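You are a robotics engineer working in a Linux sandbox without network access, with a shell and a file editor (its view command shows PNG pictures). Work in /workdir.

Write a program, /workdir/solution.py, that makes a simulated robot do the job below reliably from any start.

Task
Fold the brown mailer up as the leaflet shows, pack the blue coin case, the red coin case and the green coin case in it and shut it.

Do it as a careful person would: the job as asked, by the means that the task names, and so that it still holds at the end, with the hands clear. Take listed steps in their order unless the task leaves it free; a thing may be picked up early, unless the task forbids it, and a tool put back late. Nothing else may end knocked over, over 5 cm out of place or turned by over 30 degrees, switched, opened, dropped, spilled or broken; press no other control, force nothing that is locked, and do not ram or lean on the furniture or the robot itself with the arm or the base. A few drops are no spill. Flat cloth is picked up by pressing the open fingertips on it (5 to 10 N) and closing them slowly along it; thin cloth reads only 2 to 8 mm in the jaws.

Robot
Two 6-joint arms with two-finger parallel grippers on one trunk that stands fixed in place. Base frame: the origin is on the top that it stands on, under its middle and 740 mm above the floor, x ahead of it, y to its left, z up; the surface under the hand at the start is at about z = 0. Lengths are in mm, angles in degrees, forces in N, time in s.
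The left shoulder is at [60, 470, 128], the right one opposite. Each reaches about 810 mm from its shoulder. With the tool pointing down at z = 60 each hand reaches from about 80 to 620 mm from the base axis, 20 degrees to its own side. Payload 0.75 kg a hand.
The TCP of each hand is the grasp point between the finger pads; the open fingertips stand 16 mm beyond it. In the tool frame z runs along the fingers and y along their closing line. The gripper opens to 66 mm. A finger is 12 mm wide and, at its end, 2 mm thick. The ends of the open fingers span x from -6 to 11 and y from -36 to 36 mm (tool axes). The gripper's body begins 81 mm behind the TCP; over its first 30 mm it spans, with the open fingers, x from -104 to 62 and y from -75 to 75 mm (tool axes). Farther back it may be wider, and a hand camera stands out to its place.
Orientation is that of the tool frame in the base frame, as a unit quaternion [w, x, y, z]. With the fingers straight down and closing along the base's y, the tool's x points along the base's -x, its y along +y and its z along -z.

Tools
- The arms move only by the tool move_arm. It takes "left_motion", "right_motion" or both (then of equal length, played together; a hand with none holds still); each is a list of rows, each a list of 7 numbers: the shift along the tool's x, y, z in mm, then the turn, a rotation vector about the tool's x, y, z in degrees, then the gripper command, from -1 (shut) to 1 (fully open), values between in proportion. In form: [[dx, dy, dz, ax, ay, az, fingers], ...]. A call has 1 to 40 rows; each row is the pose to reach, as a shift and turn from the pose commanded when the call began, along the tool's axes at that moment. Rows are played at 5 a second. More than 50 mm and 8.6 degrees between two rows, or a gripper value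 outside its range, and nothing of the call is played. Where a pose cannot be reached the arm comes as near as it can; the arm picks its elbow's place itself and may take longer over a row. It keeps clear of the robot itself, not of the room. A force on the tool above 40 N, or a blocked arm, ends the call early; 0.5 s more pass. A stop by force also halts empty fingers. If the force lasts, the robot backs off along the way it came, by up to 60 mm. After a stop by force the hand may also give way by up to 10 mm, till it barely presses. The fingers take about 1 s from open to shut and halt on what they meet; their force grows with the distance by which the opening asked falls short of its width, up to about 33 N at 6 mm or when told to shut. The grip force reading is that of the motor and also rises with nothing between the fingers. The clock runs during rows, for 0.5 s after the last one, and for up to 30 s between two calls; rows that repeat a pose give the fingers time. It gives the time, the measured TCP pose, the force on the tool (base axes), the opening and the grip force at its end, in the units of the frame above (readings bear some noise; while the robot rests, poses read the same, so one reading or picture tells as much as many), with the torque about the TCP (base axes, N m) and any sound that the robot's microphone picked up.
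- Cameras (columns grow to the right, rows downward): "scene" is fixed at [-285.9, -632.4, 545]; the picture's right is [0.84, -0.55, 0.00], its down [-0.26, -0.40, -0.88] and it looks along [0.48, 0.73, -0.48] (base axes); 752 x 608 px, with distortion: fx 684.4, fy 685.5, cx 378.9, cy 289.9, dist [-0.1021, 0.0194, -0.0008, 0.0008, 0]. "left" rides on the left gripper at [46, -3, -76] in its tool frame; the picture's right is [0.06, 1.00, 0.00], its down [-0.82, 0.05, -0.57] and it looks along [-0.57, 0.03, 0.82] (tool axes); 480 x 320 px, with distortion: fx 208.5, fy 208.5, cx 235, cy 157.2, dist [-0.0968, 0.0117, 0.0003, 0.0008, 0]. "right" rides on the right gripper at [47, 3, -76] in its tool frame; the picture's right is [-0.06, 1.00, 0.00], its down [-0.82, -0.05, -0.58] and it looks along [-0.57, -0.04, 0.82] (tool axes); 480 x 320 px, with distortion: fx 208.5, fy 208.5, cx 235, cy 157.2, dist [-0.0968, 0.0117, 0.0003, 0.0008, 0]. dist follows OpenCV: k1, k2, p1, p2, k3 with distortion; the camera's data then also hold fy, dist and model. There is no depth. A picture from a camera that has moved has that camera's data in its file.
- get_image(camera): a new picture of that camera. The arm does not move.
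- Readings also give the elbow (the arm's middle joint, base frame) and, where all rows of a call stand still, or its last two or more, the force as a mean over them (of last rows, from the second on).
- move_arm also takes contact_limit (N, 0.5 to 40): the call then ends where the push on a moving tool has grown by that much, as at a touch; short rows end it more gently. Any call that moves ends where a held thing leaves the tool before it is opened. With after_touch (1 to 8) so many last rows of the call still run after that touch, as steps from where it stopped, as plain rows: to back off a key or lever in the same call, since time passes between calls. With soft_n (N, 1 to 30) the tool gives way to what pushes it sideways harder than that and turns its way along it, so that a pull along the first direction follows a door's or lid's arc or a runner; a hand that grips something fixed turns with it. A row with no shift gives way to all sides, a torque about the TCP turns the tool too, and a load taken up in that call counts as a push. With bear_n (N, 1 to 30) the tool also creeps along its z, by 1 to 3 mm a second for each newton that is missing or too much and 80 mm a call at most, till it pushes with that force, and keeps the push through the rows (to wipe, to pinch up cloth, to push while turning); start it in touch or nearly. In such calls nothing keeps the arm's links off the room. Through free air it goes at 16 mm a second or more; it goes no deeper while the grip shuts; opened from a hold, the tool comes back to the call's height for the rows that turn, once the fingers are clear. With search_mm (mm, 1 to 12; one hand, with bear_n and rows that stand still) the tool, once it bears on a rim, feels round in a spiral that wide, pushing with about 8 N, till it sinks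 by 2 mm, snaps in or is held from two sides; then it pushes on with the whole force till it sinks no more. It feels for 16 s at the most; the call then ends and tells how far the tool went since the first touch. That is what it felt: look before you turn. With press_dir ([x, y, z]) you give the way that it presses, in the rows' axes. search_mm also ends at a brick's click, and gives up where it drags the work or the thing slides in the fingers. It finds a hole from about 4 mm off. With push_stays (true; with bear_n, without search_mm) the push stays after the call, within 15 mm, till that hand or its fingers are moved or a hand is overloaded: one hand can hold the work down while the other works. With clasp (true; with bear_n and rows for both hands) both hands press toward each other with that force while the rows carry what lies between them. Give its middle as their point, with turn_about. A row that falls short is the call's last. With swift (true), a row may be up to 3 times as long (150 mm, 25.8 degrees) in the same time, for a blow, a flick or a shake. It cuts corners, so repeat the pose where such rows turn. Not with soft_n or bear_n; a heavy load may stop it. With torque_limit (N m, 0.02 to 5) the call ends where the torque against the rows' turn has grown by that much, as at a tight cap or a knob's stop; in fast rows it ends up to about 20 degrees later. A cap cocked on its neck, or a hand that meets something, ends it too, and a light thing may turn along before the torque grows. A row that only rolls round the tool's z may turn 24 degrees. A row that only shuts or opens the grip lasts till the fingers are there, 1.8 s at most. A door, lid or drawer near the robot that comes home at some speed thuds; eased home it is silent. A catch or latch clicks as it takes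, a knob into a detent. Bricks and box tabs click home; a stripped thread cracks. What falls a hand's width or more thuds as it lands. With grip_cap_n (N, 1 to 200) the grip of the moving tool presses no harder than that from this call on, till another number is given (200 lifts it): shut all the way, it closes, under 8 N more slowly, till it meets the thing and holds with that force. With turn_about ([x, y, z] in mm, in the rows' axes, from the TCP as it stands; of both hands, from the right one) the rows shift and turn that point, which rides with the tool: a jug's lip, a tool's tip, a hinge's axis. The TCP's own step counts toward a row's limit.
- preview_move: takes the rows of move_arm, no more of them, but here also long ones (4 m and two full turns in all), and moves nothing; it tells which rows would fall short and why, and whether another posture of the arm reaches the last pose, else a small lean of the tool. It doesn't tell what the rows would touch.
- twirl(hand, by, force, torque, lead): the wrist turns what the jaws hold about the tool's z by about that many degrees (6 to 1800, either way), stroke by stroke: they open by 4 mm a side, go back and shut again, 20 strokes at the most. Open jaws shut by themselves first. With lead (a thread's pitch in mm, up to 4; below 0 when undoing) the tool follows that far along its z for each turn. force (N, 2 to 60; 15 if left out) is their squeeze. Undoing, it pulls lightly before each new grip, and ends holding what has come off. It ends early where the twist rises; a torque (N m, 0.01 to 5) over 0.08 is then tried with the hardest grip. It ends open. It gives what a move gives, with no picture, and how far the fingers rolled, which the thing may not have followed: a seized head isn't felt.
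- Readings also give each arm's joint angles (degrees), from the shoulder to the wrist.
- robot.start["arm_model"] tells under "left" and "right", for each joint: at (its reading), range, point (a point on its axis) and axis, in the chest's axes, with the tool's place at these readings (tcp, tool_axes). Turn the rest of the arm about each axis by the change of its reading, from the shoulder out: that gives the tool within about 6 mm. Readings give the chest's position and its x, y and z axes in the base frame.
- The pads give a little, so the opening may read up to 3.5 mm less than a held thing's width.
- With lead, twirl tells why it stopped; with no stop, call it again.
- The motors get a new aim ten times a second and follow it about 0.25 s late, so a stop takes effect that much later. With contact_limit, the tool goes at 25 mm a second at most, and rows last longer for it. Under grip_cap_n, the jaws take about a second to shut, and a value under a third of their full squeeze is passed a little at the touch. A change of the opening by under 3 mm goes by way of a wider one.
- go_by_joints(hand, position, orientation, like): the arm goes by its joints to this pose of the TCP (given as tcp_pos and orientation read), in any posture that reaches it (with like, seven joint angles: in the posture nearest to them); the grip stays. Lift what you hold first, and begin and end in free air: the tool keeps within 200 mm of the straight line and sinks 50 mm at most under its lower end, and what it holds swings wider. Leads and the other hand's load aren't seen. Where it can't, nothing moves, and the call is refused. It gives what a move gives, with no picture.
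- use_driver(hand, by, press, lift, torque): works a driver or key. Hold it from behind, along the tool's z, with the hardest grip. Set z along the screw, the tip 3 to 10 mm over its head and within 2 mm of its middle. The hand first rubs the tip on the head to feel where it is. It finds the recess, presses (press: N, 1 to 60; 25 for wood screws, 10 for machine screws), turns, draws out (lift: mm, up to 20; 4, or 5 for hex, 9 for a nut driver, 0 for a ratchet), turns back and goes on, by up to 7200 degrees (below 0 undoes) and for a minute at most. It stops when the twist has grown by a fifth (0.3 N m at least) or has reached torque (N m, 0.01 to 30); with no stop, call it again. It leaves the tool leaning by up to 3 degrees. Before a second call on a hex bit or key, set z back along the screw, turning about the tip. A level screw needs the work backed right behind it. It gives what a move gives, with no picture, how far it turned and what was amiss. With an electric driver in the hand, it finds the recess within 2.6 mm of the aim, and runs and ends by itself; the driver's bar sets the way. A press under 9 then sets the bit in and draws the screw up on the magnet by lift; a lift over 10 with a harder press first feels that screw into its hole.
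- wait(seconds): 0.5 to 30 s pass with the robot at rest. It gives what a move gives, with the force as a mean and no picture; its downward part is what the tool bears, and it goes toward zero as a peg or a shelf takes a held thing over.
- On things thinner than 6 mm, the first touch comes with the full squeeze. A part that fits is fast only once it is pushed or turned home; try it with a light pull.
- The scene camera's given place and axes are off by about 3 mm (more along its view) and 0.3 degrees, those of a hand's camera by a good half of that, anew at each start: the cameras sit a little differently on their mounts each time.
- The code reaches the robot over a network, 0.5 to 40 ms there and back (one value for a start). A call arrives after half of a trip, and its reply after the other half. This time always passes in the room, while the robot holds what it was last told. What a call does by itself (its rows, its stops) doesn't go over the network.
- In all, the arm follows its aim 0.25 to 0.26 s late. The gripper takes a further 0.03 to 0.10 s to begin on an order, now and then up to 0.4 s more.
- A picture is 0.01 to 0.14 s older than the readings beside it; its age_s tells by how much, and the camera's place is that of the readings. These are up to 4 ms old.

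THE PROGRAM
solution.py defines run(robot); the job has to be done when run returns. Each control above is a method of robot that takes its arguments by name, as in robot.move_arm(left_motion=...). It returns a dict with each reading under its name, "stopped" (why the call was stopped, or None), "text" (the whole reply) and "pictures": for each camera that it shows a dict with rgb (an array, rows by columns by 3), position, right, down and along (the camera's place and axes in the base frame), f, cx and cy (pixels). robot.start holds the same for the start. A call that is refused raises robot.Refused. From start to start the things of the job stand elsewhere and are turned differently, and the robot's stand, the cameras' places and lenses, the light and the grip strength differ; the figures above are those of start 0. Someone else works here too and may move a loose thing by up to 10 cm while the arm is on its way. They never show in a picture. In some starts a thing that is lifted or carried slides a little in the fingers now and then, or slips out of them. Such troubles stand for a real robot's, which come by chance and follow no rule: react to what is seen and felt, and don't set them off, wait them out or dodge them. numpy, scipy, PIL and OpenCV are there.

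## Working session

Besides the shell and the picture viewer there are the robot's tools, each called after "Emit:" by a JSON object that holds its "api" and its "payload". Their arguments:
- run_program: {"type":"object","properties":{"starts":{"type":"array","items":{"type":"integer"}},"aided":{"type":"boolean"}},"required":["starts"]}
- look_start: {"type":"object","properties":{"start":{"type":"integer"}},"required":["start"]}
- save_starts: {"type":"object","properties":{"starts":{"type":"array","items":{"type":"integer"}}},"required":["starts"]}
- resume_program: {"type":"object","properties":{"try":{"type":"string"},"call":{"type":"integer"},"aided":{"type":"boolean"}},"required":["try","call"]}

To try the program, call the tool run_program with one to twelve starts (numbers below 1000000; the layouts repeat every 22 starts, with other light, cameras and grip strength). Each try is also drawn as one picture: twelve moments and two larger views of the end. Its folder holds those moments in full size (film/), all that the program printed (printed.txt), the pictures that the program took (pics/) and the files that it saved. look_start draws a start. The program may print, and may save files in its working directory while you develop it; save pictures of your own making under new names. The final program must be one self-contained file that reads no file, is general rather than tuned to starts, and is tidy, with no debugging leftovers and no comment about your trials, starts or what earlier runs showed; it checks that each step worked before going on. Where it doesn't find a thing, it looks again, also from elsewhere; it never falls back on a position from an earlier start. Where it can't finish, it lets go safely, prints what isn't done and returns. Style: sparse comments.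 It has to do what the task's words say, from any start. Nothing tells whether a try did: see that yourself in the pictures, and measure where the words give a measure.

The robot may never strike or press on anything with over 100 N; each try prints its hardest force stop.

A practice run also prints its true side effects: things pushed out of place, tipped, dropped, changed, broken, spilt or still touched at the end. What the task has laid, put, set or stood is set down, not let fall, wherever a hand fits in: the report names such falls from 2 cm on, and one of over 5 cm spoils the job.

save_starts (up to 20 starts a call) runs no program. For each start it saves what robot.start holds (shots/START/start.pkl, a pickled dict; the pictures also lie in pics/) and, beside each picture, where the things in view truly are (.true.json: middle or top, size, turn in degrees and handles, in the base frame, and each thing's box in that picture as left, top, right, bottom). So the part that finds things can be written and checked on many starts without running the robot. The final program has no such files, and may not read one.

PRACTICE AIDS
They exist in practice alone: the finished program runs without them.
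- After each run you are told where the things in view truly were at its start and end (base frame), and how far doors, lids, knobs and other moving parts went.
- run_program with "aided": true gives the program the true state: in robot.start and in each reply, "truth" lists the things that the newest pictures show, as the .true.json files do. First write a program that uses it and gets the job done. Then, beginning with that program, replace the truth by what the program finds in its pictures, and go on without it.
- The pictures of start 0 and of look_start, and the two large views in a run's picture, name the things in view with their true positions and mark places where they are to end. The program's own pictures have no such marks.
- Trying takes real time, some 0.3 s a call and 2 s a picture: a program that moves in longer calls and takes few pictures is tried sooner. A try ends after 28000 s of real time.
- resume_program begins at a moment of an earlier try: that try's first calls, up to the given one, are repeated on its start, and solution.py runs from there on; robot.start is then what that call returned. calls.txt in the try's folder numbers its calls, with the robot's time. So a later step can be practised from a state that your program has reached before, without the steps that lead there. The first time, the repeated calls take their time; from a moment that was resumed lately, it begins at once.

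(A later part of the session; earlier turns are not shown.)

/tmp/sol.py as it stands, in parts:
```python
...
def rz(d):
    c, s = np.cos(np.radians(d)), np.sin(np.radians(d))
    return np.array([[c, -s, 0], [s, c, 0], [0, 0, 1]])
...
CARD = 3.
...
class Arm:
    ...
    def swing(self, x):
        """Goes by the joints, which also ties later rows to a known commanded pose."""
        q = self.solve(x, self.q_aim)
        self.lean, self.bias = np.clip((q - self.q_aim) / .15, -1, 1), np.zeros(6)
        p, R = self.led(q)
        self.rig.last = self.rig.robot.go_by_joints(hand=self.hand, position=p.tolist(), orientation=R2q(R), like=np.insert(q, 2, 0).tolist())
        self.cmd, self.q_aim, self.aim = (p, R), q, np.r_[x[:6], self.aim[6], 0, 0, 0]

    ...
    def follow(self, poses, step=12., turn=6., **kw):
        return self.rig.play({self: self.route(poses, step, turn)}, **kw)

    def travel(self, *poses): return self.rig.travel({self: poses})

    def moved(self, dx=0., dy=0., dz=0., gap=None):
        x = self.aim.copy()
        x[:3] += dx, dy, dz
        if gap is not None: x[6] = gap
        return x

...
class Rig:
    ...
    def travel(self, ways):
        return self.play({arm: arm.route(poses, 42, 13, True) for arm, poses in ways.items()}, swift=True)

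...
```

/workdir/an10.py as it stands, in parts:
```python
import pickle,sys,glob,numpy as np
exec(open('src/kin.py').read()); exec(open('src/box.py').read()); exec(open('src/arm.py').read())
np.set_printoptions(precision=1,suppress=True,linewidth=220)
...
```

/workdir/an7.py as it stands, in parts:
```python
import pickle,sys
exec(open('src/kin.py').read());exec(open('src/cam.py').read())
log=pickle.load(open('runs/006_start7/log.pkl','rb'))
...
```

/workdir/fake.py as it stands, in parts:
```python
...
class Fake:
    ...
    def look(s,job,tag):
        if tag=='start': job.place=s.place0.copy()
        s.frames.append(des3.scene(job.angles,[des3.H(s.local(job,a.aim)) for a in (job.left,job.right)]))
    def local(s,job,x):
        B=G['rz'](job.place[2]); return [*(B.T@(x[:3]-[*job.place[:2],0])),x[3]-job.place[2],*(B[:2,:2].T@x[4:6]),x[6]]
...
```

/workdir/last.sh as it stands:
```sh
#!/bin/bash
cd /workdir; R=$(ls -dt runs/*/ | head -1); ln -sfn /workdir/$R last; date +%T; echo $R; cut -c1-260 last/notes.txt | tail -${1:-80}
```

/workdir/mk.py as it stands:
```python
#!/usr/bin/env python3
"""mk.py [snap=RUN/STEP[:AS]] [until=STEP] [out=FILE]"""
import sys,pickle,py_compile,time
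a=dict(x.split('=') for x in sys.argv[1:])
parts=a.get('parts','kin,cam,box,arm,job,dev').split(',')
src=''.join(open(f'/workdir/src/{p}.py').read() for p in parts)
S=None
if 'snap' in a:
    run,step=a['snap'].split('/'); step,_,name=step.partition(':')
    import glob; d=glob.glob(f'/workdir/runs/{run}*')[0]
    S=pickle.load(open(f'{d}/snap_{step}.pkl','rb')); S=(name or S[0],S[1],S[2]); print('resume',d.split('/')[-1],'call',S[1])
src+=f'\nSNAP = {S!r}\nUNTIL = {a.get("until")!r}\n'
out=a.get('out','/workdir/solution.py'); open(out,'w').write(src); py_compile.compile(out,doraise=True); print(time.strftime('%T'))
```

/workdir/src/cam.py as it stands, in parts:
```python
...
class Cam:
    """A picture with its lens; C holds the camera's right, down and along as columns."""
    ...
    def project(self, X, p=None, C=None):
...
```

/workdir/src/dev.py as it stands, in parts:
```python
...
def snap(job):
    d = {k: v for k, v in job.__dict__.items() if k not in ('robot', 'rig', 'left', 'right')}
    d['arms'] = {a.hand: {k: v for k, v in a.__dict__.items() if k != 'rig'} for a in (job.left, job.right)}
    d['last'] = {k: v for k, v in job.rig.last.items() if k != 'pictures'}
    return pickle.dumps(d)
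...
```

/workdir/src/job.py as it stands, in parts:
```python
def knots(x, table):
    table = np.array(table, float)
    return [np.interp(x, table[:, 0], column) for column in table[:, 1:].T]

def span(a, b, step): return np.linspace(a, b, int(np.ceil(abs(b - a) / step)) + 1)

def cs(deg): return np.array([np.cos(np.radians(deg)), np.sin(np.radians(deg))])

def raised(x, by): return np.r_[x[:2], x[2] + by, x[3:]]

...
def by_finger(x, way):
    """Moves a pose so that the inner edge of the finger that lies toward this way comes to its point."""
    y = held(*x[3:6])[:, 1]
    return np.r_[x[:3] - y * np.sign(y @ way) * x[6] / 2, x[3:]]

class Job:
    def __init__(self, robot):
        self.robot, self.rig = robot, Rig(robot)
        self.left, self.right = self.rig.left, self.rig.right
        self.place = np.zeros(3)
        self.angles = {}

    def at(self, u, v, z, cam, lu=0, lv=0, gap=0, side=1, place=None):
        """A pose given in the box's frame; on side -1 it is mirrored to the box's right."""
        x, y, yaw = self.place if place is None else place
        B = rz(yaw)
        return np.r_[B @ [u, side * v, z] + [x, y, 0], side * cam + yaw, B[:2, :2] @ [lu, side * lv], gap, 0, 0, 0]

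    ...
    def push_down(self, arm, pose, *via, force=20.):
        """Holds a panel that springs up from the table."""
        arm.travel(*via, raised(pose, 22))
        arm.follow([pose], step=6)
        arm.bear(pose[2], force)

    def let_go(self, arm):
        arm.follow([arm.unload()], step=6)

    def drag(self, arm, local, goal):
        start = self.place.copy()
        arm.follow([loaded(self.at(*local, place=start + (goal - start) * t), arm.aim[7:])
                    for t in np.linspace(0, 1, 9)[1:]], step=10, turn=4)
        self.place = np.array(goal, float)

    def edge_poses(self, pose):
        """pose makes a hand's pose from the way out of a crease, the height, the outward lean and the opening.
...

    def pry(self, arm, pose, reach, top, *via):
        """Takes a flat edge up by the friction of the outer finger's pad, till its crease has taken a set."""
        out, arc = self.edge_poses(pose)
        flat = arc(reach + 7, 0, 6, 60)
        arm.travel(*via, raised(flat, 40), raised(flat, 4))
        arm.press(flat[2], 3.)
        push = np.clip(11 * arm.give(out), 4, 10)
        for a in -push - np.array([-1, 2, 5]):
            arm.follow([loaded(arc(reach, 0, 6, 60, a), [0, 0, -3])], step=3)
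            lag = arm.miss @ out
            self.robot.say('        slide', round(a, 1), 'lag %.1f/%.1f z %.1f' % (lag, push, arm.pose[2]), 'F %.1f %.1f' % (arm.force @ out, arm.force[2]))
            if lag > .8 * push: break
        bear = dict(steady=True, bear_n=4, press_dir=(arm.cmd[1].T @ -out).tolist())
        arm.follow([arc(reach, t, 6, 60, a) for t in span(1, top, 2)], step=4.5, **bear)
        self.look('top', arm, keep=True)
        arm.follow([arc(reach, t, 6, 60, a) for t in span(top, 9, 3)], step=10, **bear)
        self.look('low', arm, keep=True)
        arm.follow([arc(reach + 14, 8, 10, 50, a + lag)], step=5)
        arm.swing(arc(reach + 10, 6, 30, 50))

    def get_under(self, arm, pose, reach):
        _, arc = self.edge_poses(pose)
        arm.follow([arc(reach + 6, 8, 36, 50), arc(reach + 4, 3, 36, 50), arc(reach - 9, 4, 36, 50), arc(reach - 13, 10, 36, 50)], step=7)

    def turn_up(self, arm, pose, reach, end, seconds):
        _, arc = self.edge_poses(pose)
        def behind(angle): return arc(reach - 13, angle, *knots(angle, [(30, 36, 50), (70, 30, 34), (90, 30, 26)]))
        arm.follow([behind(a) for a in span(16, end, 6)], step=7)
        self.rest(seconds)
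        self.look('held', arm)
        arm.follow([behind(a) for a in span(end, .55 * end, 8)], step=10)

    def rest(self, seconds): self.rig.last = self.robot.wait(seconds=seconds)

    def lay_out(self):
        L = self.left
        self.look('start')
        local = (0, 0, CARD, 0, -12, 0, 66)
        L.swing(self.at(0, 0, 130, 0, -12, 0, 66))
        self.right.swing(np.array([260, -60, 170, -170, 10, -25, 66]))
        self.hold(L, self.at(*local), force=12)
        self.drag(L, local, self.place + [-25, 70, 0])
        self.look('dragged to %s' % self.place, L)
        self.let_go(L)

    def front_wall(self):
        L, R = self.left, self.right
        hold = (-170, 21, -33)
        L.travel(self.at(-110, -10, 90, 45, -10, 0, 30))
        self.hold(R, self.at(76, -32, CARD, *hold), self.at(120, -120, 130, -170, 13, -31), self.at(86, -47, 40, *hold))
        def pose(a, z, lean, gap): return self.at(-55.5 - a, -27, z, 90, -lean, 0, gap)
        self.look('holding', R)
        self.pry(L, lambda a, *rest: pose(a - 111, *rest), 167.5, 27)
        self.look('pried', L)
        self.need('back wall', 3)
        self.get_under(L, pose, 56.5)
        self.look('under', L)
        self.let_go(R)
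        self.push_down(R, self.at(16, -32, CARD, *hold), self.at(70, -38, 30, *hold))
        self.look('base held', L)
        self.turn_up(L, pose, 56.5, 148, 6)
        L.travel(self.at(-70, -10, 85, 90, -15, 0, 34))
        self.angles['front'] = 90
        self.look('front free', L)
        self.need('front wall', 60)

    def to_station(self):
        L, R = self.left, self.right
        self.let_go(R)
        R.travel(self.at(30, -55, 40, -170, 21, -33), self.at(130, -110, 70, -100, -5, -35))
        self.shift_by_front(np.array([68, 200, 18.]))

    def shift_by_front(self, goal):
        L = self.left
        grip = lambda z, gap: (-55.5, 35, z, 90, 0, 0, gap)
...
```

```bash
cd /workdir; cat > te.py <<'E'
import pickle,numpy as np,cv2,json,glob
exec(open('src/kin.py').read()); exec(open('src/cam.py').read())
ims=[]
for s in range(20):
    S=pickle.load(open(f'shots/{s}/start.pkl','rb'))
    p=S['pictures']['scene']; c=Cam(p)
    xs=np.arange(250,-200,-1.5); ys=np.arange(520,-150,-1.5)
    X,Y=np.meshgrid(xs,ys,indexing='ij')
    uv=c.project(np.c_[X.ravel(),Y.ravel(),np.zeros(X.size)]).astype(np.float32)
    im=cv2.remap(p['rgb'],uv[:,0].reshape(X.shape),uv[:,1].reshape(X.shape),cv2.INTER_LINEAR)[:,:,::-1].copy()
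    for x in (-50,-100): 
        r=int((250-x)/1.5)
        for k in range(0,im.shape[1],12): cv2.line(im,(k,r),(k+3,r),(255,255,0),1)
    cv2.putText(im,str(s),(4,16),0,.6,(0,255,0),2)
    ims.append(cv2.resize(im,None,fx=.7,fy=.7,interpolation=cv2.INTER_AREA))
cv2.imwrite('v/a.png',np.vstack([np.hstack(ims[i:i+4]) for i in range(0,20,4)]))
E
python3 te.py
```

```text
(no output)
```

View /workdir/v/a.png

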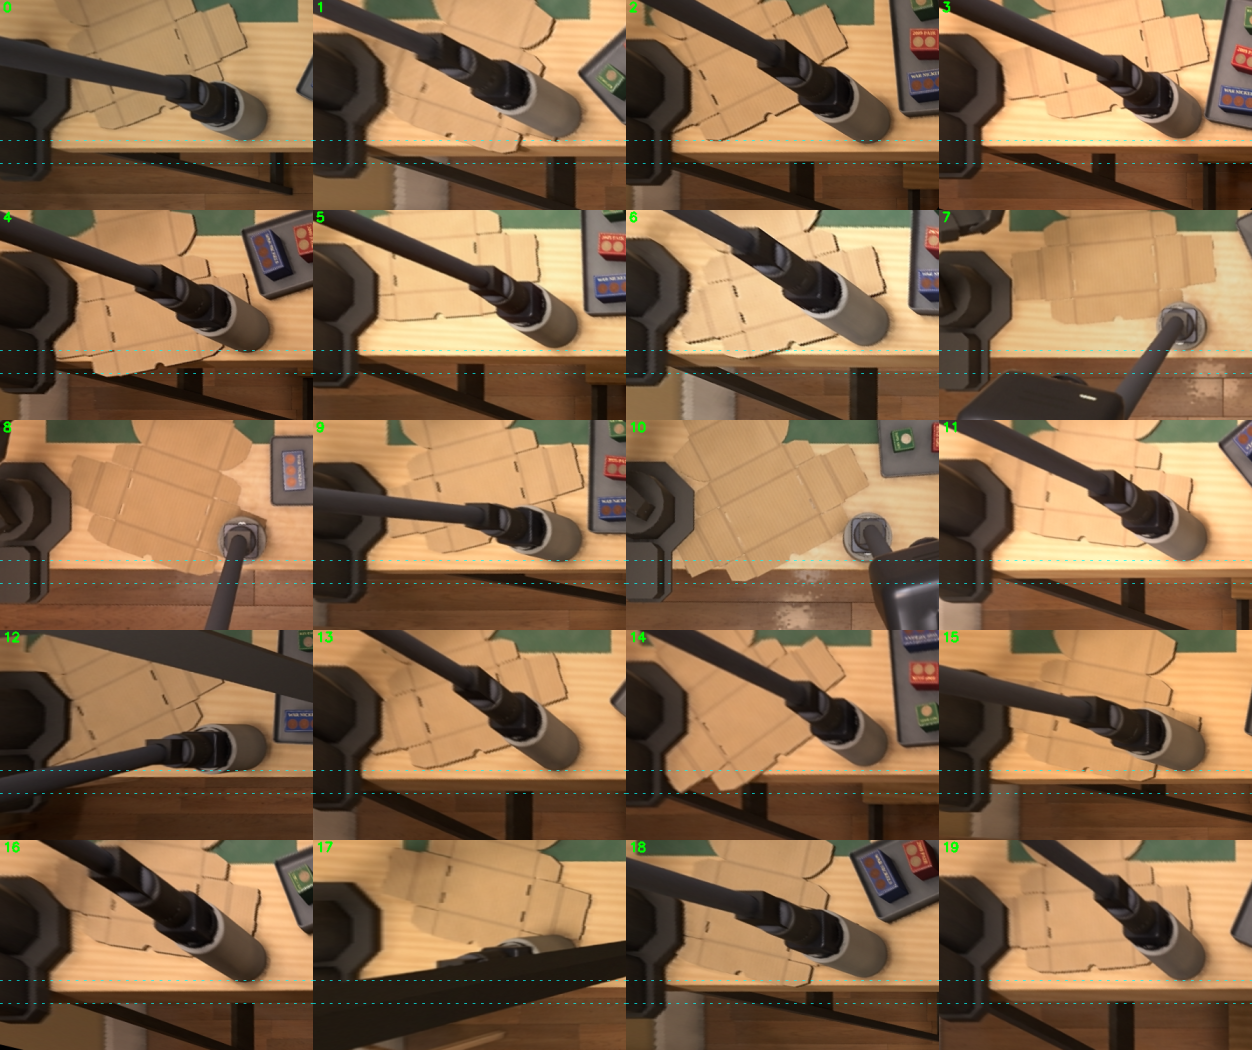

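```bash
cd /workdir; cp src/job.py src/job_pry.py; python3 - <<'E'
s=open('src/job.py').read()
a=s.index("    def lay_out(self):"); b=s.index("    def to_station(self):")
new='''    def lay_out(self):
        L = self.left
        self.look('start')
        local = (0, 0, CARD, 0, -12, 0, 66)
        L.swing(self.at(0, 0, 130, 0, -12, 0, 66))
        self.right.swing(np.array([260, -60, 170, -170, 10, -25, 66]))
        goal = np.array([self.table_edge + 88, 225, 0])
        self.hold(L, self.at(*local), force=12)
        for _ in range(5):
            if (np.abs(goal - self.place) < [4, 15, 5]).all(): break
            start, aim = self.place.copy(), L.aim.copy()
            move = goal - start
            L.follow([np.r_[aim[:2] + move[:2] * t, aim[2], aim[3] + move[2] * t, rz(move[2] * t)[:2, :2] @ aim[4:6], aim[6:]] for t in np.linspace(0, 1, 9)[1:]], step=10, turn=4)
            self.look('dragged by %s' % move, L)
        self.let_go(L)

    def front_wall(self):
        L, R = self.left, self.right
        hold = (-170, 25, -33)
        def pose(a, z, lean, gap): return self.at(-55.5 - a, -27, z, 90, -lean, 0, gap)
        out, arc = self.edge_poses(pose)
        def below(inward): return by_finger(pose(56.5 - inward, -13, 50, 50), out)
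        L.travel(self.at(-40, -10, 60, 45, -20, 0, 50), raised(below(-12), 45))
        self.hold(R, self.at(76, -32, CARD, *hold), self.at(160, -140, 130, -170, 13, -31), self.at(90, -47, 40, *hold))
        self.look('holding', R, L)
        L.follow([below(-12), below(12)], step=9)
        self.look('hooked', L)
        _, lever = self.edge_poses(lambda a, *rest: pose(a - 111, *rest))
        L.follow([lever(155, a, 50, 50) for a in span(0, 28, 4)], step=10)
        self.look('top', L, keep=True)
        L.follow([lever(155, a, 50, 50) for a in span(28, 0, 4)] + [below(12)], step=14)
        self.look('pried', L, keep=True)
        self.need('back wall', 3)
        self.let_go(R)
        self.push_down(R, self.at(16, -32, CARD, *hold), self.at(70, -38, 35, *hold))
        self.look('base held', L)
        L.follow([below(12), arc(43.5, 0, 50, 50), arc(43.5, 16, 42, 50)], step=7)
        self.look('begun', L)
        self.turn_up(L, pose, 56.5, 148, 6)
        L.travel(self.at(-70, -10, 85, 90, -15, 0, 34))
        self.angles['front'] = 90
        self.look('front free', L)
        self.need('front wall', 60)

'''
s=s[:a]+new+s[b:]
s=s.replace("        self.angles = {}\n","        self.angles = {}\n        self.table_edge = -66.\n")
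s=s.replace("[(30, 36, 50), (70, 30, 34), (90, 30, 26)]","[(16, 42, 50), (30, 36, 50), (70, 30, 34), (90, 30, 26)]")
open('src/job.py','w').write(s)
s=open('fake.py').read()
s=s.replace("        if tag=='start': job.place=s.place0.copy()\n","        if tag=='start': job.place=s.place0.copy()\n        if tag.startswith('dragged'): job.place=np.array([22,225,0.])\n")
open('fake.py','w').write(s)
E
python3 fake.py start=7 lim=15
```

```text
  t=18 hold<front_wall  n=1 R:table=15@0
  t=19 hold<front_wall  n=1 R:table=13@0
  t=20 hold<front_wall  n=1 R:table=14@0
  t=20 front_wall  n=8 L:table=4@5
  t=22 front_wall  n=9 L:table=14@0
  t=25 front_wall  n=7 L:table=4@6
  t=29 push_down<front_wall  n=4 R:table=14@3
  t=30 push_down<front_wall  n=1 R:table=14@0
  t=31 front_wall  n=4 L:table=10@0
  t=32 turn_up<front_wall  n=13 hands/f1=11@12
  t=48 shift_by_front<to_station swift n=4 L:front/f1=14@2
  t=51 drag<shift_by_front<to_station  n=6 hands/big=8@5
  t=53 shift_by_front<to_station  n=2 hands/big=8@0
  t=54 shift_by_front<to_station swift n=4 hands/big=-4@2 L:front/f-1=10@0
  t=55 tuck_up swift n=11 hands/big=-10@0
  t=60 push_down<tuck_up  n=4 R:front earR/cam=9@3
  t=61 push_down<tuck_up  n=1 R:front earR/cam=9@0
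  t=65 let_go<tuck_up  n=2 R:front earR/cam=9@0
  t=66 push_down<tuck_up swift n=6 R:front earR/cam=13@0
== lay_out 0 0.0
== front_wall 9 12.3
== to_station 27 44.199999999999996
== tuck_up 35 55.199999999999996
== back_wall 50 77.99999999999999
== end 66 110.49999999999999
```

```bash
cd /workdir; sed -i 's/self.at(130, -110, 70, -100, -5, -35))/self.at(170, -170, 80, -110, -5, -35))/' src/job.py; python3 fake.py start=7 lim=9 | head -12; ./mk.py
```

```text
  t=20 front_wall  n=8 L:table=4@5
  t=25 front_wall  n=7 L:table=4@6
  t=59 push_down<tuck_up  n=4 R:front earR/cam=9@3
  t=61 push_down<tuck_up  n=1 R:front earR/cam=9@0
  t=65 let_go<tuck_up  n=2 R:front earR/cam=9@0
== lay_out 0 0.0
== front_wall 9 12.3
== to_station 27 44.199999999999996
== tuck_up 35 54.99999999999999
== back_wall 50 77.79999999999998
== end 66 110.29999999999998

00:02:05
```

Emit:
{"api": "run_program", "payload": {"starts": [7], "aided": true}}

```text
start 7: the program ran to its end; ended at 33 s after 38 calls; force stops 0; side effects: sale mailer back is still touched; picture: runs/032_start7/film.png
truly, at the start (base frame, mm): brown mailer middle [127.0, 150.0, 2.0], turned -85.0 degrees; blue coin case middle [214.0, -195.0, 12.0], turned 118.0 degrees; brown mailer inside top [131.0, 151.0, 3.0], turned -85.0 degrees; red coin case middle [137.0, -232.0, 12.0], turned 110.0 degrees; green coin case middle [60.0, -268.0, 12.0], turned 121.0 degrees; brown mailer right lid wing middle [305.0, 63.0, 2.0], turned to -0.0 degrees (shut 90.0, open 0.0); brown mailer right back ear middle [221.0, 44.0, 2.0], turned to -0.0 degrees (shut 90.0, open 0.0); brown tray middle [460.0, -230.0, 15.0], turned -90.0 degrees; brown mailer right wall top middle [142.0, -4.0, 2.0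], turned to -0.0 degrees (shut 90.0, open 0.0); brown mailer right outer wall middle [139.0, 28.0, 2.0], turned to 0.0 degrees (shut 90.0, open 0.0); brown mailer right inner wall middle [145.0, -35.0, 2.0], turned to -0.0 degrees (shut 90.0, open 0.0); brown mailer lid middle [294.0, 166.0, 2.0], turned to 0.4 degrees (shut 90.0, open 0.0); brown mailer back wall middle [212.0, 158.0, 2.0], turned to 0.2 degrees (shut 90.0, open 0.0); red cloth middle [432.0, 130.0, 10.0], its own corners [[385.0, 322.0, 1.0], [374.0, -63.0, 1.0], [503.0, -63.0, 1.0], [478.0, 325.0, 2.0]], 41% lying open; brown mailer tuck flap middle [373.0, 173.0, 3.0], turned to 0.1 degrees (shut 90.0, open 0.0); grey goods tray middle [137.0, -232.0, 6.0], turned 115.0 degrees
truly, at the end (base frame, mm): brown mailer middle [24.0, 225.0, 3.0], turned -95.0 degrees; blue coin case middle [214.0, -195.0, 12.0], turned 118.0 degrees; brown mailer inside top [28.0, 224.0, 4.0], turned -95.0 degrees; green coin case middle [60.0, -268.0, 12.0], turned 121.0 degrees; brown mailer front wall middle [-59.0, 232.0, 12.0], turned to 13.8 degrees (shut 90.0, open 0.0); brown mailer back wall middle [109.0, 217.0, 2.0], turned to 1.6 degrees (shut 90.0, open 0.0); brown mailer right back ear middle [97.0, 103.0, 2.0], turned to 0.1 degrees (shut 90.0, open 0.0); brown mailer right front ear middle [-67.0, 118.0, 12.0], turned to 0.0 degrees (shut 90.0, open 0.0); brown mailer lid middle [191.0, 210.0, 2.0], turned to 0.8 degrees (shut 90.0, open 0.0); brown mailer right lid wing middle [183.0, 107.0, 2.0], turned to 0.0 degrees (shut 90.0, open 0.0); brown mailer right outer wall middle [14.0, 102.0, 3.0], turned to 0.9 degrees (shut 90.0, open 0.0); brown mailer left front ear middle [-48.0, 346.0, 12.0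], turned to 0.0 degrees (shut 90.0, open 0.0); brown mailer right wall top middle [11.0, 70.0, 4.0], turned to -1.2 degrees (shut 90.0, open 0.0); brown mailer left back ear middle [117.0, 331.0, 2.0], turned to 0.0 degrees (shut 90.0, open 0.0); brown mailer right inner wall middle [8.0, 39.0, 3.0], turned to -0.7 degrees (shut 90.0, open 0.0); brown mailer left lid wing middle [201.0, 313.0, 2.0], turned to -0.0 degrees (shut 90.0, open 0.0)
truly, parts that move: brown mailer right lid wing turns from 90 (shut) to 0 (open) degrees: -0 at the start, -0 to -0 on the way, 0 at the end; brown mailer right back ear turns from 90 (shut) to 0 (open) degrees: -0 at the start, -0 to 0.1 on the way, 0.1 at the end; brown mailer right wall top turns from 90 (shut) to 0 (open) degrees: -0 at the start, -1.3 to -0 on the way, -1.2 at the end; brown mailer right outer wall turns from 90 (shut) to 0 (open) degrees: 0 at the start, -1.2 to 0.9 on the way, 0.9 at the end; brown mailer right inner wall turns from 90 (shut) to 0 (open) degrees: -0 at the start, -0.7 to 0.7 on the way, -0.7 at the end; brown mailer lid turns from 90 (shut) to 0 (open) degrees: 0.4 at the start, 0.4 to 2.1 on the way, 0.8 at the end; brown mailer back wall turns from 90 (shut) to 0 (open) degrees: 0.2 at the start, 0 to 14.8 on the way, 1.6 at the end; brown mailer tuck flap turns from 90 (shut) to 0 (open) degrees: 0.1 at the start, 0.1 to 0.1 on the way, 0.1 at the end
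ERROR
```

```bash
cd /workdir; ./last.sh 120
```

```text
00:05:06
runs/032_start7/
== lay_out 0 0.0
[1] start t=0.0 [127.0, 150.0, 2.0] -85.0 0 
[11] dragged by [-105.   75.   -5.] t=12.1 [47.0, 206.0, 2.0] -93.0 0 
       l tip [-95.8  84.7   3.6] miss [2.2 0.8 0.6] F [ 1.5 -6.7  5.2] gap 66.0 shift [ 0.   0.  -2.7]
[13] dragged by [-25.  19.   3.] t=13.4 [27.0, 219.0, 1.0] -94.0 0 
       l tip [-49.5  34.6   3.4] miss [ 2.4 -0.7  0.4] F [ 1.8 -7.6  8.5] gap 66.0 shift [ 0.   0.  -2.7]
[15] dragged by [-5.  6.  4.] t=14.2 [25.0, 224.0, 2.0] -95.0 0 
       l tip [-35.6  29.2   3.7] miss [1.5 0.8 0.7] F [-0.1 -8.   3.2] gap 66.0 shift [ 0.   0.  -2.7]
[17] dragged by [-3.  1.  5.] t=15.1 [24.0, 225.0, 2.0] -95.0 0 
       l tip [-37.2  23.9   3.4] miss [1.  0.1 0.4] F [3.8 4.6 8.6] gap 66.0 shift [ 0.   0.  -2.7]
[19] dragged by [-3.  1.  5.] t=16.0 [24.0, 225.0, 2.0] -95.0 0 
       l tip [-40.1  23.7   3.2] miss [ 1.2 -0.8  0.2] F [4.3 4.1 8.4] gap 66.0 shift [ 0.   0.  -2.7]
== front_wall 20 17.0
[30] holding t=26.7 [24.0, 226.0, 2.0] -95.0 0 
       l tip [-110.   -28.2   51. ] miss [-2.1 -1.2 -0.2] F [2.8 3.  1. ] gap 49.8 shift [ 0.   0.  -2.7]
       r tip [ 73.5 -29.2   2.7] miss [-2.5  2.8 -0.3] F [ 1.9 16.8 17.2] gap 0.0 shift [ 2.   0.  -8.7]
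[32] hooked t=28.8 [24.0, 225.0, 2.0] -95.0 0 
       l tip [-84.4 -26.3   5.2] miss [-0.4  0.7 -1. ] F [-5.6 -5.4 -4.2] gap 49.8 shift [ 0.   0.  -2.7]
       r tip [ 74.7 -31.3   2.7] miss [-2.5  2.6 -0.3] F [ 0.6 11.  15.4] gap 0.0 shift [ 2.   0.  -8.7]
[34] top t=31.2 [26.0, 225.0, 19.0] -95.0 16 back=14.8 front=34.4 lid=2.1 Router=-1.2 Rtop=-1.3
       l tip [-67.6 -26.3  88.7] miss [-1.7  0.7 -3.7] F [-5.9 -4.8 -9.4] gap 50.6 shift [ 0.   0.  -2.7]
       r tip [ 74.8 -31.7   3.6] miss [-2.4  2.2  0.6] F [ 0.6 10.7 16.2] gap 0.0 shift [ 2.   0.  -8.7]
[36] pried t=33.1 [24.0, 225.0, 3.0] -95.0 2 back=1.6 front=13.8 lid=0.8 Router=0.9 Rtop=-1.2
       l tip [-85.2 -25.2   7.8] miss [-1.3  1.8  1.7] F [-1.6 -2.5  3. ] gap 49.6 shift [ 0.   0.  -2.7]
       r tip [ 74.7 -32.2   2.7] miss [-2.5  1.7 -0.3] F [ 0.3  7.8 15.2] gap 0.0 shift [ 2.   0.  -8.7]
Traceback (most recent call last):
  File "solution.py", line 620, in run
    getattr(job, s)()
    ~~~~~~~~~~~~~~~^^
  File "solution.py", line 480, in front_wall
    self.need('back wall', 3)
    ~~~~~~~~~^^^^^^^^^^^^^^^^
  File "solution.py", line 600, in dev_need
    if hasattr(self, 'seen') and name in self.seen and self.seen[name]['now'] < least: raise Stuck(name + ' did not fold')
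                                                                                       ^^^^^^^^^^^^^^^^^^^^^^^^^^^^^^^^^^^
<run_path>.Stuck: back wall did not fold

[38] error t=33.1 [24.0, 225.0, 3.0] -95.0 2 back=1.6 front=13.8 lid=0.8 Router=0.9 Rtop=-1.2
       l tip [-85.2 -25.2   7.8] miss [-1.3  1.8  1.7] F [-1.6 -2.5  3. ] gap 49.6 shift [ 0.   0.  -2.7]
       r tip [ 74.7 -32.2   2.7] miss [-2.5  1.7 -0.3] F [ 0.3  7.8 15.2] gap 0.0 shift [ 2.   0.  -8.7]
```

```bash
cd /workdir; python3 - <<'E'
s=open('src/job.py').read()
a=s.index("    def front_wall(self):")
new='''    def front_wall(self):
        L, R = self.left, self.right
        hold = (-170, 25, -33)
        def pose(a, z, lean, gap): return self.at(-55.5 - a, -27, z, 90, -lean, 0, gap)
        out, arc = self.edge_poses(pose)
        def below(inward): return by_finger(pose(56.5 - inward, -13, 50, 50), out)
        L.travel(self.at(-40, -10, 60, 45, -20, 0, 50), raised(below(-12), 45))
        self.hold(R, self.at(18, -32, CARD, *hold), self.at(130, -140, 130, -170, 13, -31), self.at(35, -47, 40, *hold))
        self.look('holding', R, L)
        L.follow([below(-12), below(12), arc(43.5, 0, 50, 50), arc(43.5, 16, 42, 50)], step=9)
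        self.look('begun', L)
        self.turn_up(L, pose, 56.5, 148, 6)
        L.travel(self.at(-70, -10, 85, 90, -15, 0, 34))
        self.angles['front'] = 90
        self.look('front free', L)
        self.need('front wall', 60)

    def to_station(self):
        L, R = self.left, self.right
        self.let_go(R)
        R.travel(self.at(30, -55, 40, -170, 25, -33), self.at(170, -170, 80, -150, 5, -35))
        self.pinch_front(L, 45)
        self.carry(L, np.array([68, 200, 18.]))

    def pinch_front(self, arm, v):
        self.grip = (-55.5, v, 30, 90, 0, 0, 0)
        grip = lambda z, gap: self.at(-55.5, v, z, 90, 0, 0, gap)
        arm.travel(grip(72, 34))
        arm.follow([grip(30, 34)], step=14)
        arm.follow([grip(30, 0)] * 2)
        self.look('pinched', arm, keep=True)

    def carry(self, arm, goal):
        self.drag(arm, self.grip, goal)
        self.look('shifted to %s' % goal, arm, keep=True)

    def release_front(self, arm):
        arm.follow([self.at(*self.grip[:6], 25)])
        arm.travel(raised(self.at(*self.grip[:6], 25), 55))

    def crease_back(self):
        L, R = self.left, self.right
        hold = (-150, 18, -38)
        self.hold(R, self.at(80, -50, CARD, *hold), self.at(95, -75, 45, *hold))
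        def tilted(a):
            c, s = cs(a)
            return self.at(55.5 - 111 * c + 30 * s, self.grip[1], 111 * s + 30 * c, 90, .6 * a, 0, 0)
        L.follow([tilted(a) for a in span(0, 15, 4)], step=12)
        self.look('half', L, keep=True)
        L.follow([tilted(a) for a in span(15, 30, 4)], step=12)
        self.look('top', L, R, keep=True)
        L.follow([tilted(a) for a in span(30, 8, 4)], step=14)
        self.let_go(R)
        R.travel(self.at(80, -100, 60, *hold))
        L.follow([tilted(a) for a in span(8, 0, 4)], step=14)
        self.look('creased', L, R, keep=True)
        self.release_front(L)
        self.look('released', L, R)
        self.need('back wall', 3)

    def back_wall(self):
        L, R = self.left, self.right
        hold = (-180, 5, -39)
        def pose(a, z, lean, gap): return self.at(55.5 + a, -35, z, 90, lean, 6, gap)
        _, arc = self.edge_poses(pose)
        L.travel(self.at(110, 75, 135, 90, 0, 8, 30), arc(230, 20, 25, 50))
        self.push_down(R, self.at(-14, -148, CARD, *hold), self.at(0, -150, 55, *hold))
        self.look('side held', L, R)
        def behind(a, r=200): return arc(r, a, *knots(a, [(5, 38, 50), (30, 38, 50), (70, 30, 34), (90, 25, 26), (150, -10, 26)]))
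        L.follow([behind(12, 230), behind(2.5, 228), behind(2.5, 205), behind(10)], step=9)
        self.look('under', L)
        L.follow([behind(a) for a in span(10, 45, 5)], step=14)
        self.look('lid 45', L, R)
        L.follow([behind(a) for a in span(45, 100, 5)], step=18)
        self.look('lid 100', L, R)
        L.follow([behind(a) for a in span(100, 148, 5)], step=18)
        self.rest(6)
        self.look('lid held', L, R)
        L.follow([behind(a) for a in span(148, 82, 5)], step=25)
        L.travel(L.moved(dz=40))
        self.angles['back'] = 88
        self.look('lid free', L, R)
        self.let_go(R)
        R.travel(self.at(10, -190, 60, *hold))

    STEPS = ('lay_out', 'front_wall', 'to_station', 'crease_back', 'back_wall')
'''
s=s[:a]+new
a=s.index("    def pry(self"); b=s.index("    def get_under(")
s=s[:a]+s[b:]
open('src/job.py','w').write(s)
E
python3 fake.py start=7 lim=14
```

```text
  t=19 hold<front_wall  n=1 R:table=13@0
  t=20 hold<front_wall  n=1 R:table=14@0
  t=20 front_wall  n=11 L:table=4@5
  t=23 turn_up<front_wall  n=13 hands/f1=13@12
  t=56 release_front<crease_back swift n=4 L:front/f-1=10@0
  t=57 back_wall swift n=11 hands/big=5@8
  t=72 back_wall  n=10 L:pole=11@8
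  t=80 back_wall  n=10 L:pole=11@1
== lay_out 0 0.0
== front_wall 9 12.3
== to_station 20 35.099999999999994
== crease_back 26 43.5
== back_wall 39 57.00000000000001
== end 52 85.80000000000001
```

```bash
cd /workdir; ./mk.py snap=032/front_wall
```

```text
resume 032_start7 call 20
00:08:40
```

Emit:
{"api": "resume_program", "payload": {"try": "032_start7", "call": 20, "aided": true}}

```text
start 7: the program ran to its end; ended at 86 s after 63 calls; force stops 0; side effects: coin cloth was pushed out of place; sale mailer right side is still touched; sale mailer right roll is still touched; coin cloth is still touched; picture: runs/033_start7/film.png
truly, at the start (base frame, mm): brown mailer middle [127.0, 150.0, 2.0], turned -85.0 degrees; blue coin case middle [214.0, -195.0, 12.0], turned 118.0 degrees; brown mailer inside top [131.0, 151.0, 3.0], turned -85.0 degrees; red coin case middle [137.0, -232.0, 12.0], turned 110.0 degrees; green coin case middle [60.0, -268.0, 12.0], turned 121.0 degrees; brown mailer right lid wing middle [305.0, 63.0, 2.0], turned to -0.0 degrees (shut 90.0, open 0.0); brown mailer right back ear middle [221.0, 44.0, 2.0], turned to -0.0 degrees (shut 90.0, open 0.0); brown tray middle [460.0, -230.0, 15.0], turned -90.0 degrees; brown mailer right wall top middle [142.0, -4.0, 2.0], turned to -0.0 degrees (shut 90.0, open 0.0); brown mailer right outer wall middle [139.0, 28.0, 2.0], turned to 0.0 degrees (shut 90.0, open 0.0); brown mailer right inner wall middle [145.0, -35.0, 2.0], turned to -0.0 degrees (shut 90.0, open 0.0); brown mailer lid middle [294.0, 166.0, 2.0], turned to 0.4 degrees (shut 90.0, open 0.0); brown mailer back wall middle [212.0, 158.0, 2.0], turned to 0.2 degrees (shut 90.0, open 0.0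); red cloth middle [432.0, 130.0, 10.0], its own corners [[385.0, 322.0, 1.0], [374.0, -63.0, 1.0], [503.0, -63.0, 1.0], [478.0, 325.0, 2.0]], 41% lying open; brown mailer tuck flap middle [373.0, 173.0, 3.0], turned to 0.1 degrees (shut 90.0, open 0.0); grey goods tray middle [137.0, -232.0, 6.0], turned 115.0 degrees
truly, at the end (base frame, mm): brown mailer middle [72.0, 195.0, 2.0], turned -72.0 degrees; blue coin case middle [214.0, -195.0, 12.0], turned 118.0 degrees; brown mailer inside top [75.0, 196.0, 3.0], turned -72.0 degrees; red coin case middle [137.0, -232.0, 12.0], turned 110.0 degrees; green coin case middle [60.0, -268.0, 12.0], turned 121.0 degrees; brown mailer right wall top middle [118.0, 47.0, 1.0], turned to 0.7 degrees (shut 90.0, open 0.0); brown mailer right inner wall middle [128.0, 17.0, 2.0], turned to 0.0 degrees (shut 90.0, open 0.0); brown mailer right outer wall middle [109.0, 78.0, 2.0], turned to -0.1 degrees (shut 90.0, open 0.0); brown mailer tuck flap middle [-26.0, 164.0, 108.0], turned to 3.1 degrees (shut 90.0, open 0.0); brown mailer right front ear middle [47.0, 67.0, 29.0], turned to -8.2 degrees (shut 90.0, open 0.0); brown mailer right lid wing middle [70.0, 86.0, 69.0], turned to 1.4 degrees (shut 90.0, open 0.0); red cloth middle [89.0, 134.0, 58.0], its own corners [[-88.0, 255.0, 91.0], [135.0, 153.0, 15.0], [270.0, 75.0, 1.0], [174.0, 255.0, 2.0]], 49% lying open; brown mailer lid middle [40.0, 185.0, 69.0], turned to 13.4 degrees (shut 90.0, open 0.0); brown mailer front wall middle [16.0, 177.0, 30.0], turned to 84.1 degrees (shut 90.0, open 0.0); brown mailer back wall middle [104.0, 205.0, 22.0], turned to 136.3 degrees (shut 90.0, open 0.0); brown mailer left lid wing middle [8.0, 283.0, 69.0], turned to 0.0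 degrees (shut 90.0, open 0.0)
truly, parts that move: brown mailer right lid wing turns from 90 (shut) to 0 (open) degrees: -0 at the start, -0 to 2.3 on the way, 1.4 at the end; brown mailer right back ear turns from 90 (shut) to 0 (open) degrees: -0 at the start, -1.9 to 2.5 on the way, -1.9 at the end; brown mailer right wall top turns from 90 (shut) to 0 (open) degrees: -0 at the start, -0 to 1.6 on the way, 0.7 at the end; brown mailer right outer wall turns from 90 (shut) to 0 (open) degrees: 0 at the start, -1.3 to 2.4 on the way, -0.1 at the end; brown mailer right inner wall turns from 90 (shut) to 0 (open) degrees: -0 at the start, -0 to -0 on the way, 0 at the end; brown mailer lid turns from 90 (shut) to 0 (open) degrees: 0.4 at the start, -0.1 to 13.4 on the way, 13.4 at the end; brown mailer back wall turns from 90 (shut) to 0 (open) degrees: 0.2 at the start, 0.1 to 136.3 on the way, 136.3 at the end; brown mailer tuck flap turns from 90 (shut) to 0 (open) degrees: 0.1 at the start, 0.1 to 3.2 on the way, 3.1 at the end
ERROR
```

```bash
cd /workdir; ./last.sh 120
```

```text
00:13:57
runs/033_start7/
== front_wall 20 17.0
[30] holding t=26.5 [25.0, 225.0, 2.0] -95.0 0 
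       l tip [-110.   -28.3   51. ] miss [-2.1 -1.3 -0.1] F [3.5 2.2 1.3] gap 49.7 shift [ 0.   0.  -2.7]
       r tip [ 15.1 -29.9   2.3] miss [-2.9  2.1 -0.7] F [-0.5 16.8 15.5] gap 0.2 shift [ 2.   0.  -9.4]
[32] begun t=29.3 [25.0, 225.0, 3.0] -95.0 2 back=2.0 front=17.8 lid=0.8
       l tip [-80.  -25.7  26.6] miss [-1.   1.3 -2.5] F [-8.3 -8.2 -6.2] gap 50.4 shift [ 0.   0.  -2.7]
       r tip [ 15.7 -30.    3.6] miss [-2.3  2.   0.6] F [-0.9  9.2 16.8] gap 0.2 shift [ 2.   0.  -9.4]
[35] held t=39.0 [27.0, 223.0, 2.0] -95.0 0 front=144.1 Lfront ear=-21.7 Rfront ear=-21.7
       l tip [-11.2 -27.5  33.5] miss [-3.2 -0.5  1.4] F [-7.1  1.1  9. ] gap 26.3 shift [ 0.   0.  -2.7]
       r tip [ 17.3 -31.3   2.3] miss [-0.7  0.7 -0.7] F [ 0.9  8.1 16.5] gap 0.2 shift [ 2.   0.  -9.4]
[38] front free t=43.1 [27.0, 223.0, 2.0] -95.0 0 front=84.1 Lfront ear=-8.2 Rfront ear=-8.2
       l tip [-68.3  -8.1  82.9] miss [ 1.7  1.9 -2.1] F [-2.7 -4.  -2. ] gap 33.8 shift [ 0.   0.  -2.7]
       r tip [ 15.3 -30.6   2.3] miss [-0.6  0.5 -0.7] F [ 0.1  6.6 15.2] gap 0.2 shift [ 2.   0.  -9.4]
== to_station 38 43.1
[44] pinched t=50.1 [28.0, 220.0, 2.0] -95.0 0 front=89.0 Lfront ear=-8.2 Rfront ear=-8.2
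       l tip [-55.6  45.6  28.5] miss [-0.1  0.6 -1.5] F [-0.5 -1.8 11.9] gap 1.8 shift [ 0.   0.  -2.7]
       r tip [ 170.2 -168.1   78.2] miss [ 0.2  1.9 -1.8] F [ 1.1  7.4 -1.6] gap 0.2 shift [ 2.   0.  -9.4]
[46] shifted to [ 68. 200.  18.] t=51.8 [70.0, 195.0, 4.0] -73.0 1 front=89.2 Lfront ear=-8.2 Rfront ear=-8.2
       l tip [-56.1  45.   31.2] miss [-0.6  0.   1.2] F [ 2.9  5.1 -1. ] gap 1.7 shift [ 0.   0.  -2.7]
       r tip [  59.3 -187.1   78.2] miss [ 1.1  1.3 -1.8] F [ 4.7  5.8 -1.9] gap 0.2 shift [ 2.   0.  -9.4]
== crease_back 46 51.8
[53] half t=57.8 [73.0, 197.0, 17.0] -74.0 16 back=15.5 front=84.5 Lfront ear=-8.2 lid=0.9 Rfront ear=-8.2 Router=1.3
       l tip [-44.7  45.8  57.9] miss [-0.8  0.8  0.2] F [-6.9 -9.5 -1.8] gap 1.8 shift [ 0.   0.  -2.7]
       r tip [ 78.2 -47.5   2.8] miss [-1.8  2.5 -0.2] F [ 8.7  9.4 17.6] gap 0.2 shift [ 2.   0.  -6.9]
[56] top t=58.9 [79.0, 198.0, 29.0] -74.0 25 back=23.7 front=86.1 Lfront ear=-8.2 Louter=-4.9 Ltop=-4.1 lid=1.4 Rback ear=2.5 Rfront ear=-8.2 Rwing=2.3 Router=2.4
       l tip [-29.2  44.1  78.9] miss [-3.5 -0.9 -2.6] F [-11.3 -15.8  -9.9] gap 2.0 shift [ 0.   0.  -2.7]
       r tip [ 80.7 -47.8   4.8] miss [0.7 2.2 1.8] F [10.3 10.9 19.4] gap 0.2 shift [ 2.   0.  -6.9]
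[62] creased t=63.6 [72.0, 195.0, 3.0] -72.0 1 back=6.0 front=89.1 Lfront ear=-8.2 Louter=0.9 Ltop=-0.8 Rback ear=1.4 Rfront ear=-8.2 Rwing=1.4 Router=0.8
       l tip [-55.1  43.1  30.7] miss [ 0.4 -1.9  0.7] F [3.8 4.1 0.7] gap 1.8 shift [ 0.   0.  -2.7]
       r tip [  79.8 -100.4   57.3] miss [-0.2 -0.4 -2.7] F [ 9.  10.6 -2.3] gap 0.2 shift [ 2.   0.  -6.9]
[66] released t=66.7 [72.0, 195.0, 6.0] -72.0 5 back=5.9 front=84.2 Lfront ear=-8.2 Louter=0.8 Rback ear=1.3 Rfront ear=-8.2 Rwing=1.4
       l tip [-56.   45.4  84.7] miss [-0.5  0.4 -0.3] F [ 0.  -0.3 -5.9] gap 24.8 shift [ 0.   0.  -2.7]
       r tip [  79.6 -100.8   57.7] miss [-0.4 -0.8 -2.3] F [ 7.1  9.3 -1.8] gap 0.2 shift [ 2.   0.  -6.9]
== back_wall 66 66.7
[72] side held t=73.7 [72.0, 195.0, 2.0] -73.0 0 front=84.1 Rback ear=1.3 Rfront ear=-8.2 Rwing=1.4
       l tip [250.3 -33.4  92.4] miss [0.9 1.1 2.8] F [-2.6  2.8 -0.2] gap 49.7 shift [ 0.   0.  -2.7]
       r tip [ -17.1 -148.4    0.8] miss [-3.1 -0.4 -2.2] F [ 3.6  8.6 13.8] gap 0.2 shift [ 2.   0.  -6.9]
[74] under t=76.9 [72.0, 195.0, 2.0] -73.0 0 front=84.1 lid=3.2 Rback ear=1.3 Rfront ear=-8.2 Rwing=1.4
       l tip [233.8 -33.5  48.9] miss [ 0.8  0.7 -1.5] F [ 8.3 -5.5 -2.6] gap 50.3 shift [ 0.   0.  -2.7]
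       r tip [ -17.2 -148.4    0.7] miss [-3.2 -0.4 -2.3] F [ 3.5  6.3 14.5] gap 0.2 shift [ 2.   0.  -6.9]
[77] lid 45 t=79.8 [72.0, 195.0, 3.0] -73.0 0 front=84.1 lid=12.0 Rback ear=1.3 Rfront ear=-8.2 Rwing=1.4 Router=-1.3 Rtop=1.6 tuck=3.2
       l tip [180.5 -31.7 154.9] miss [0.7 2.6 0.3] F [ 6.7 -5.8 -1.5] gap 44.5 shift [ 0.   0.  -2.7]
       r tip [ -17.3 -148.6    0.7] miss [-3.3 -0.6 -2.3] F [ 3.1  6.4 14.4] gap 0.2 shift [ 2.   0.  -6.9]
[80] lid 100 t=83.1 [72.0, 195.0, 2.0] -72.0 0 front=84.1 lid=10.1 Rback ear=1.3 Rfront ear=-8.2 Rwing=1.4 Rtop=0.8 tuck=3.2
       l tip [ 10.5 -34.6 201.7] miss [ 0.8  0.2 -1.2] F [ 3.3 -5.7  2.4] gap 26.6 shift [ 0.   0.  -2.7]
       r tip [ -17.3 -148.7    0.7] miss [-3.3 -0.7 -2.3] F [ 2.5  6.2 14.6] gap 0.2 shift [ 2.   0.  -6.9]
   # 81 left hand out of reach, approached as far as the arm can: row 10 (row 10: the arm would meet the robot's body; short by 8.0 mm and 1.0 degrees)
Traceback (most recent call last):
  File "solution.py", line 595, in run
    getattr(job, s)()
    ~~~~~~~~~~~~~~~^^
  File "solution.py", line 519, in back_wall
    L.follow([behind(a) for a in span(100, 148, 5)], step=18)
    ~~~~~~~~^^^^^^^^^^^^^^^^^^^^^^^^^^^^^^^^^^^^^^^^^^^^^^^^^
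  File "solution.py", line 256, in follow
    return self.rig.play({self: self.route(poses, step, turn)}, **kw)
           ~~~~~~~~~~~~~^^^^^^^^^^^^^^^^^^^^^^^^^^^^^^^^^^^^^^^^^^^^^
  File "solution.py", line 335, in play
    raise Stuck(str(self.last['stopped'] or 'out of reach'))
<run_path>.Stuck: out of reach

[83] error t=85.6 [72.0, 195.0, 2.0] -72.0 0 back=136.3 front=84.1 lid=13.4 Rback ear=-1.9 Rfront ear=-8.2 Rwing=1.4 tuck=3.1
       l tip [-121.3  -36.1  112.1] miss [0. 0. 0.] F [ 5.7  4.6 -0.9] gap 26.6 shift [ 0.   0.  -2.7]
       r tip [ -17.3 -148.8    0.7] miss [-3.3 -0.8 -2.3] F [ 2.4  6.3 14.3] gap 0.2 shift [ 2.   0.  -6.9]
```

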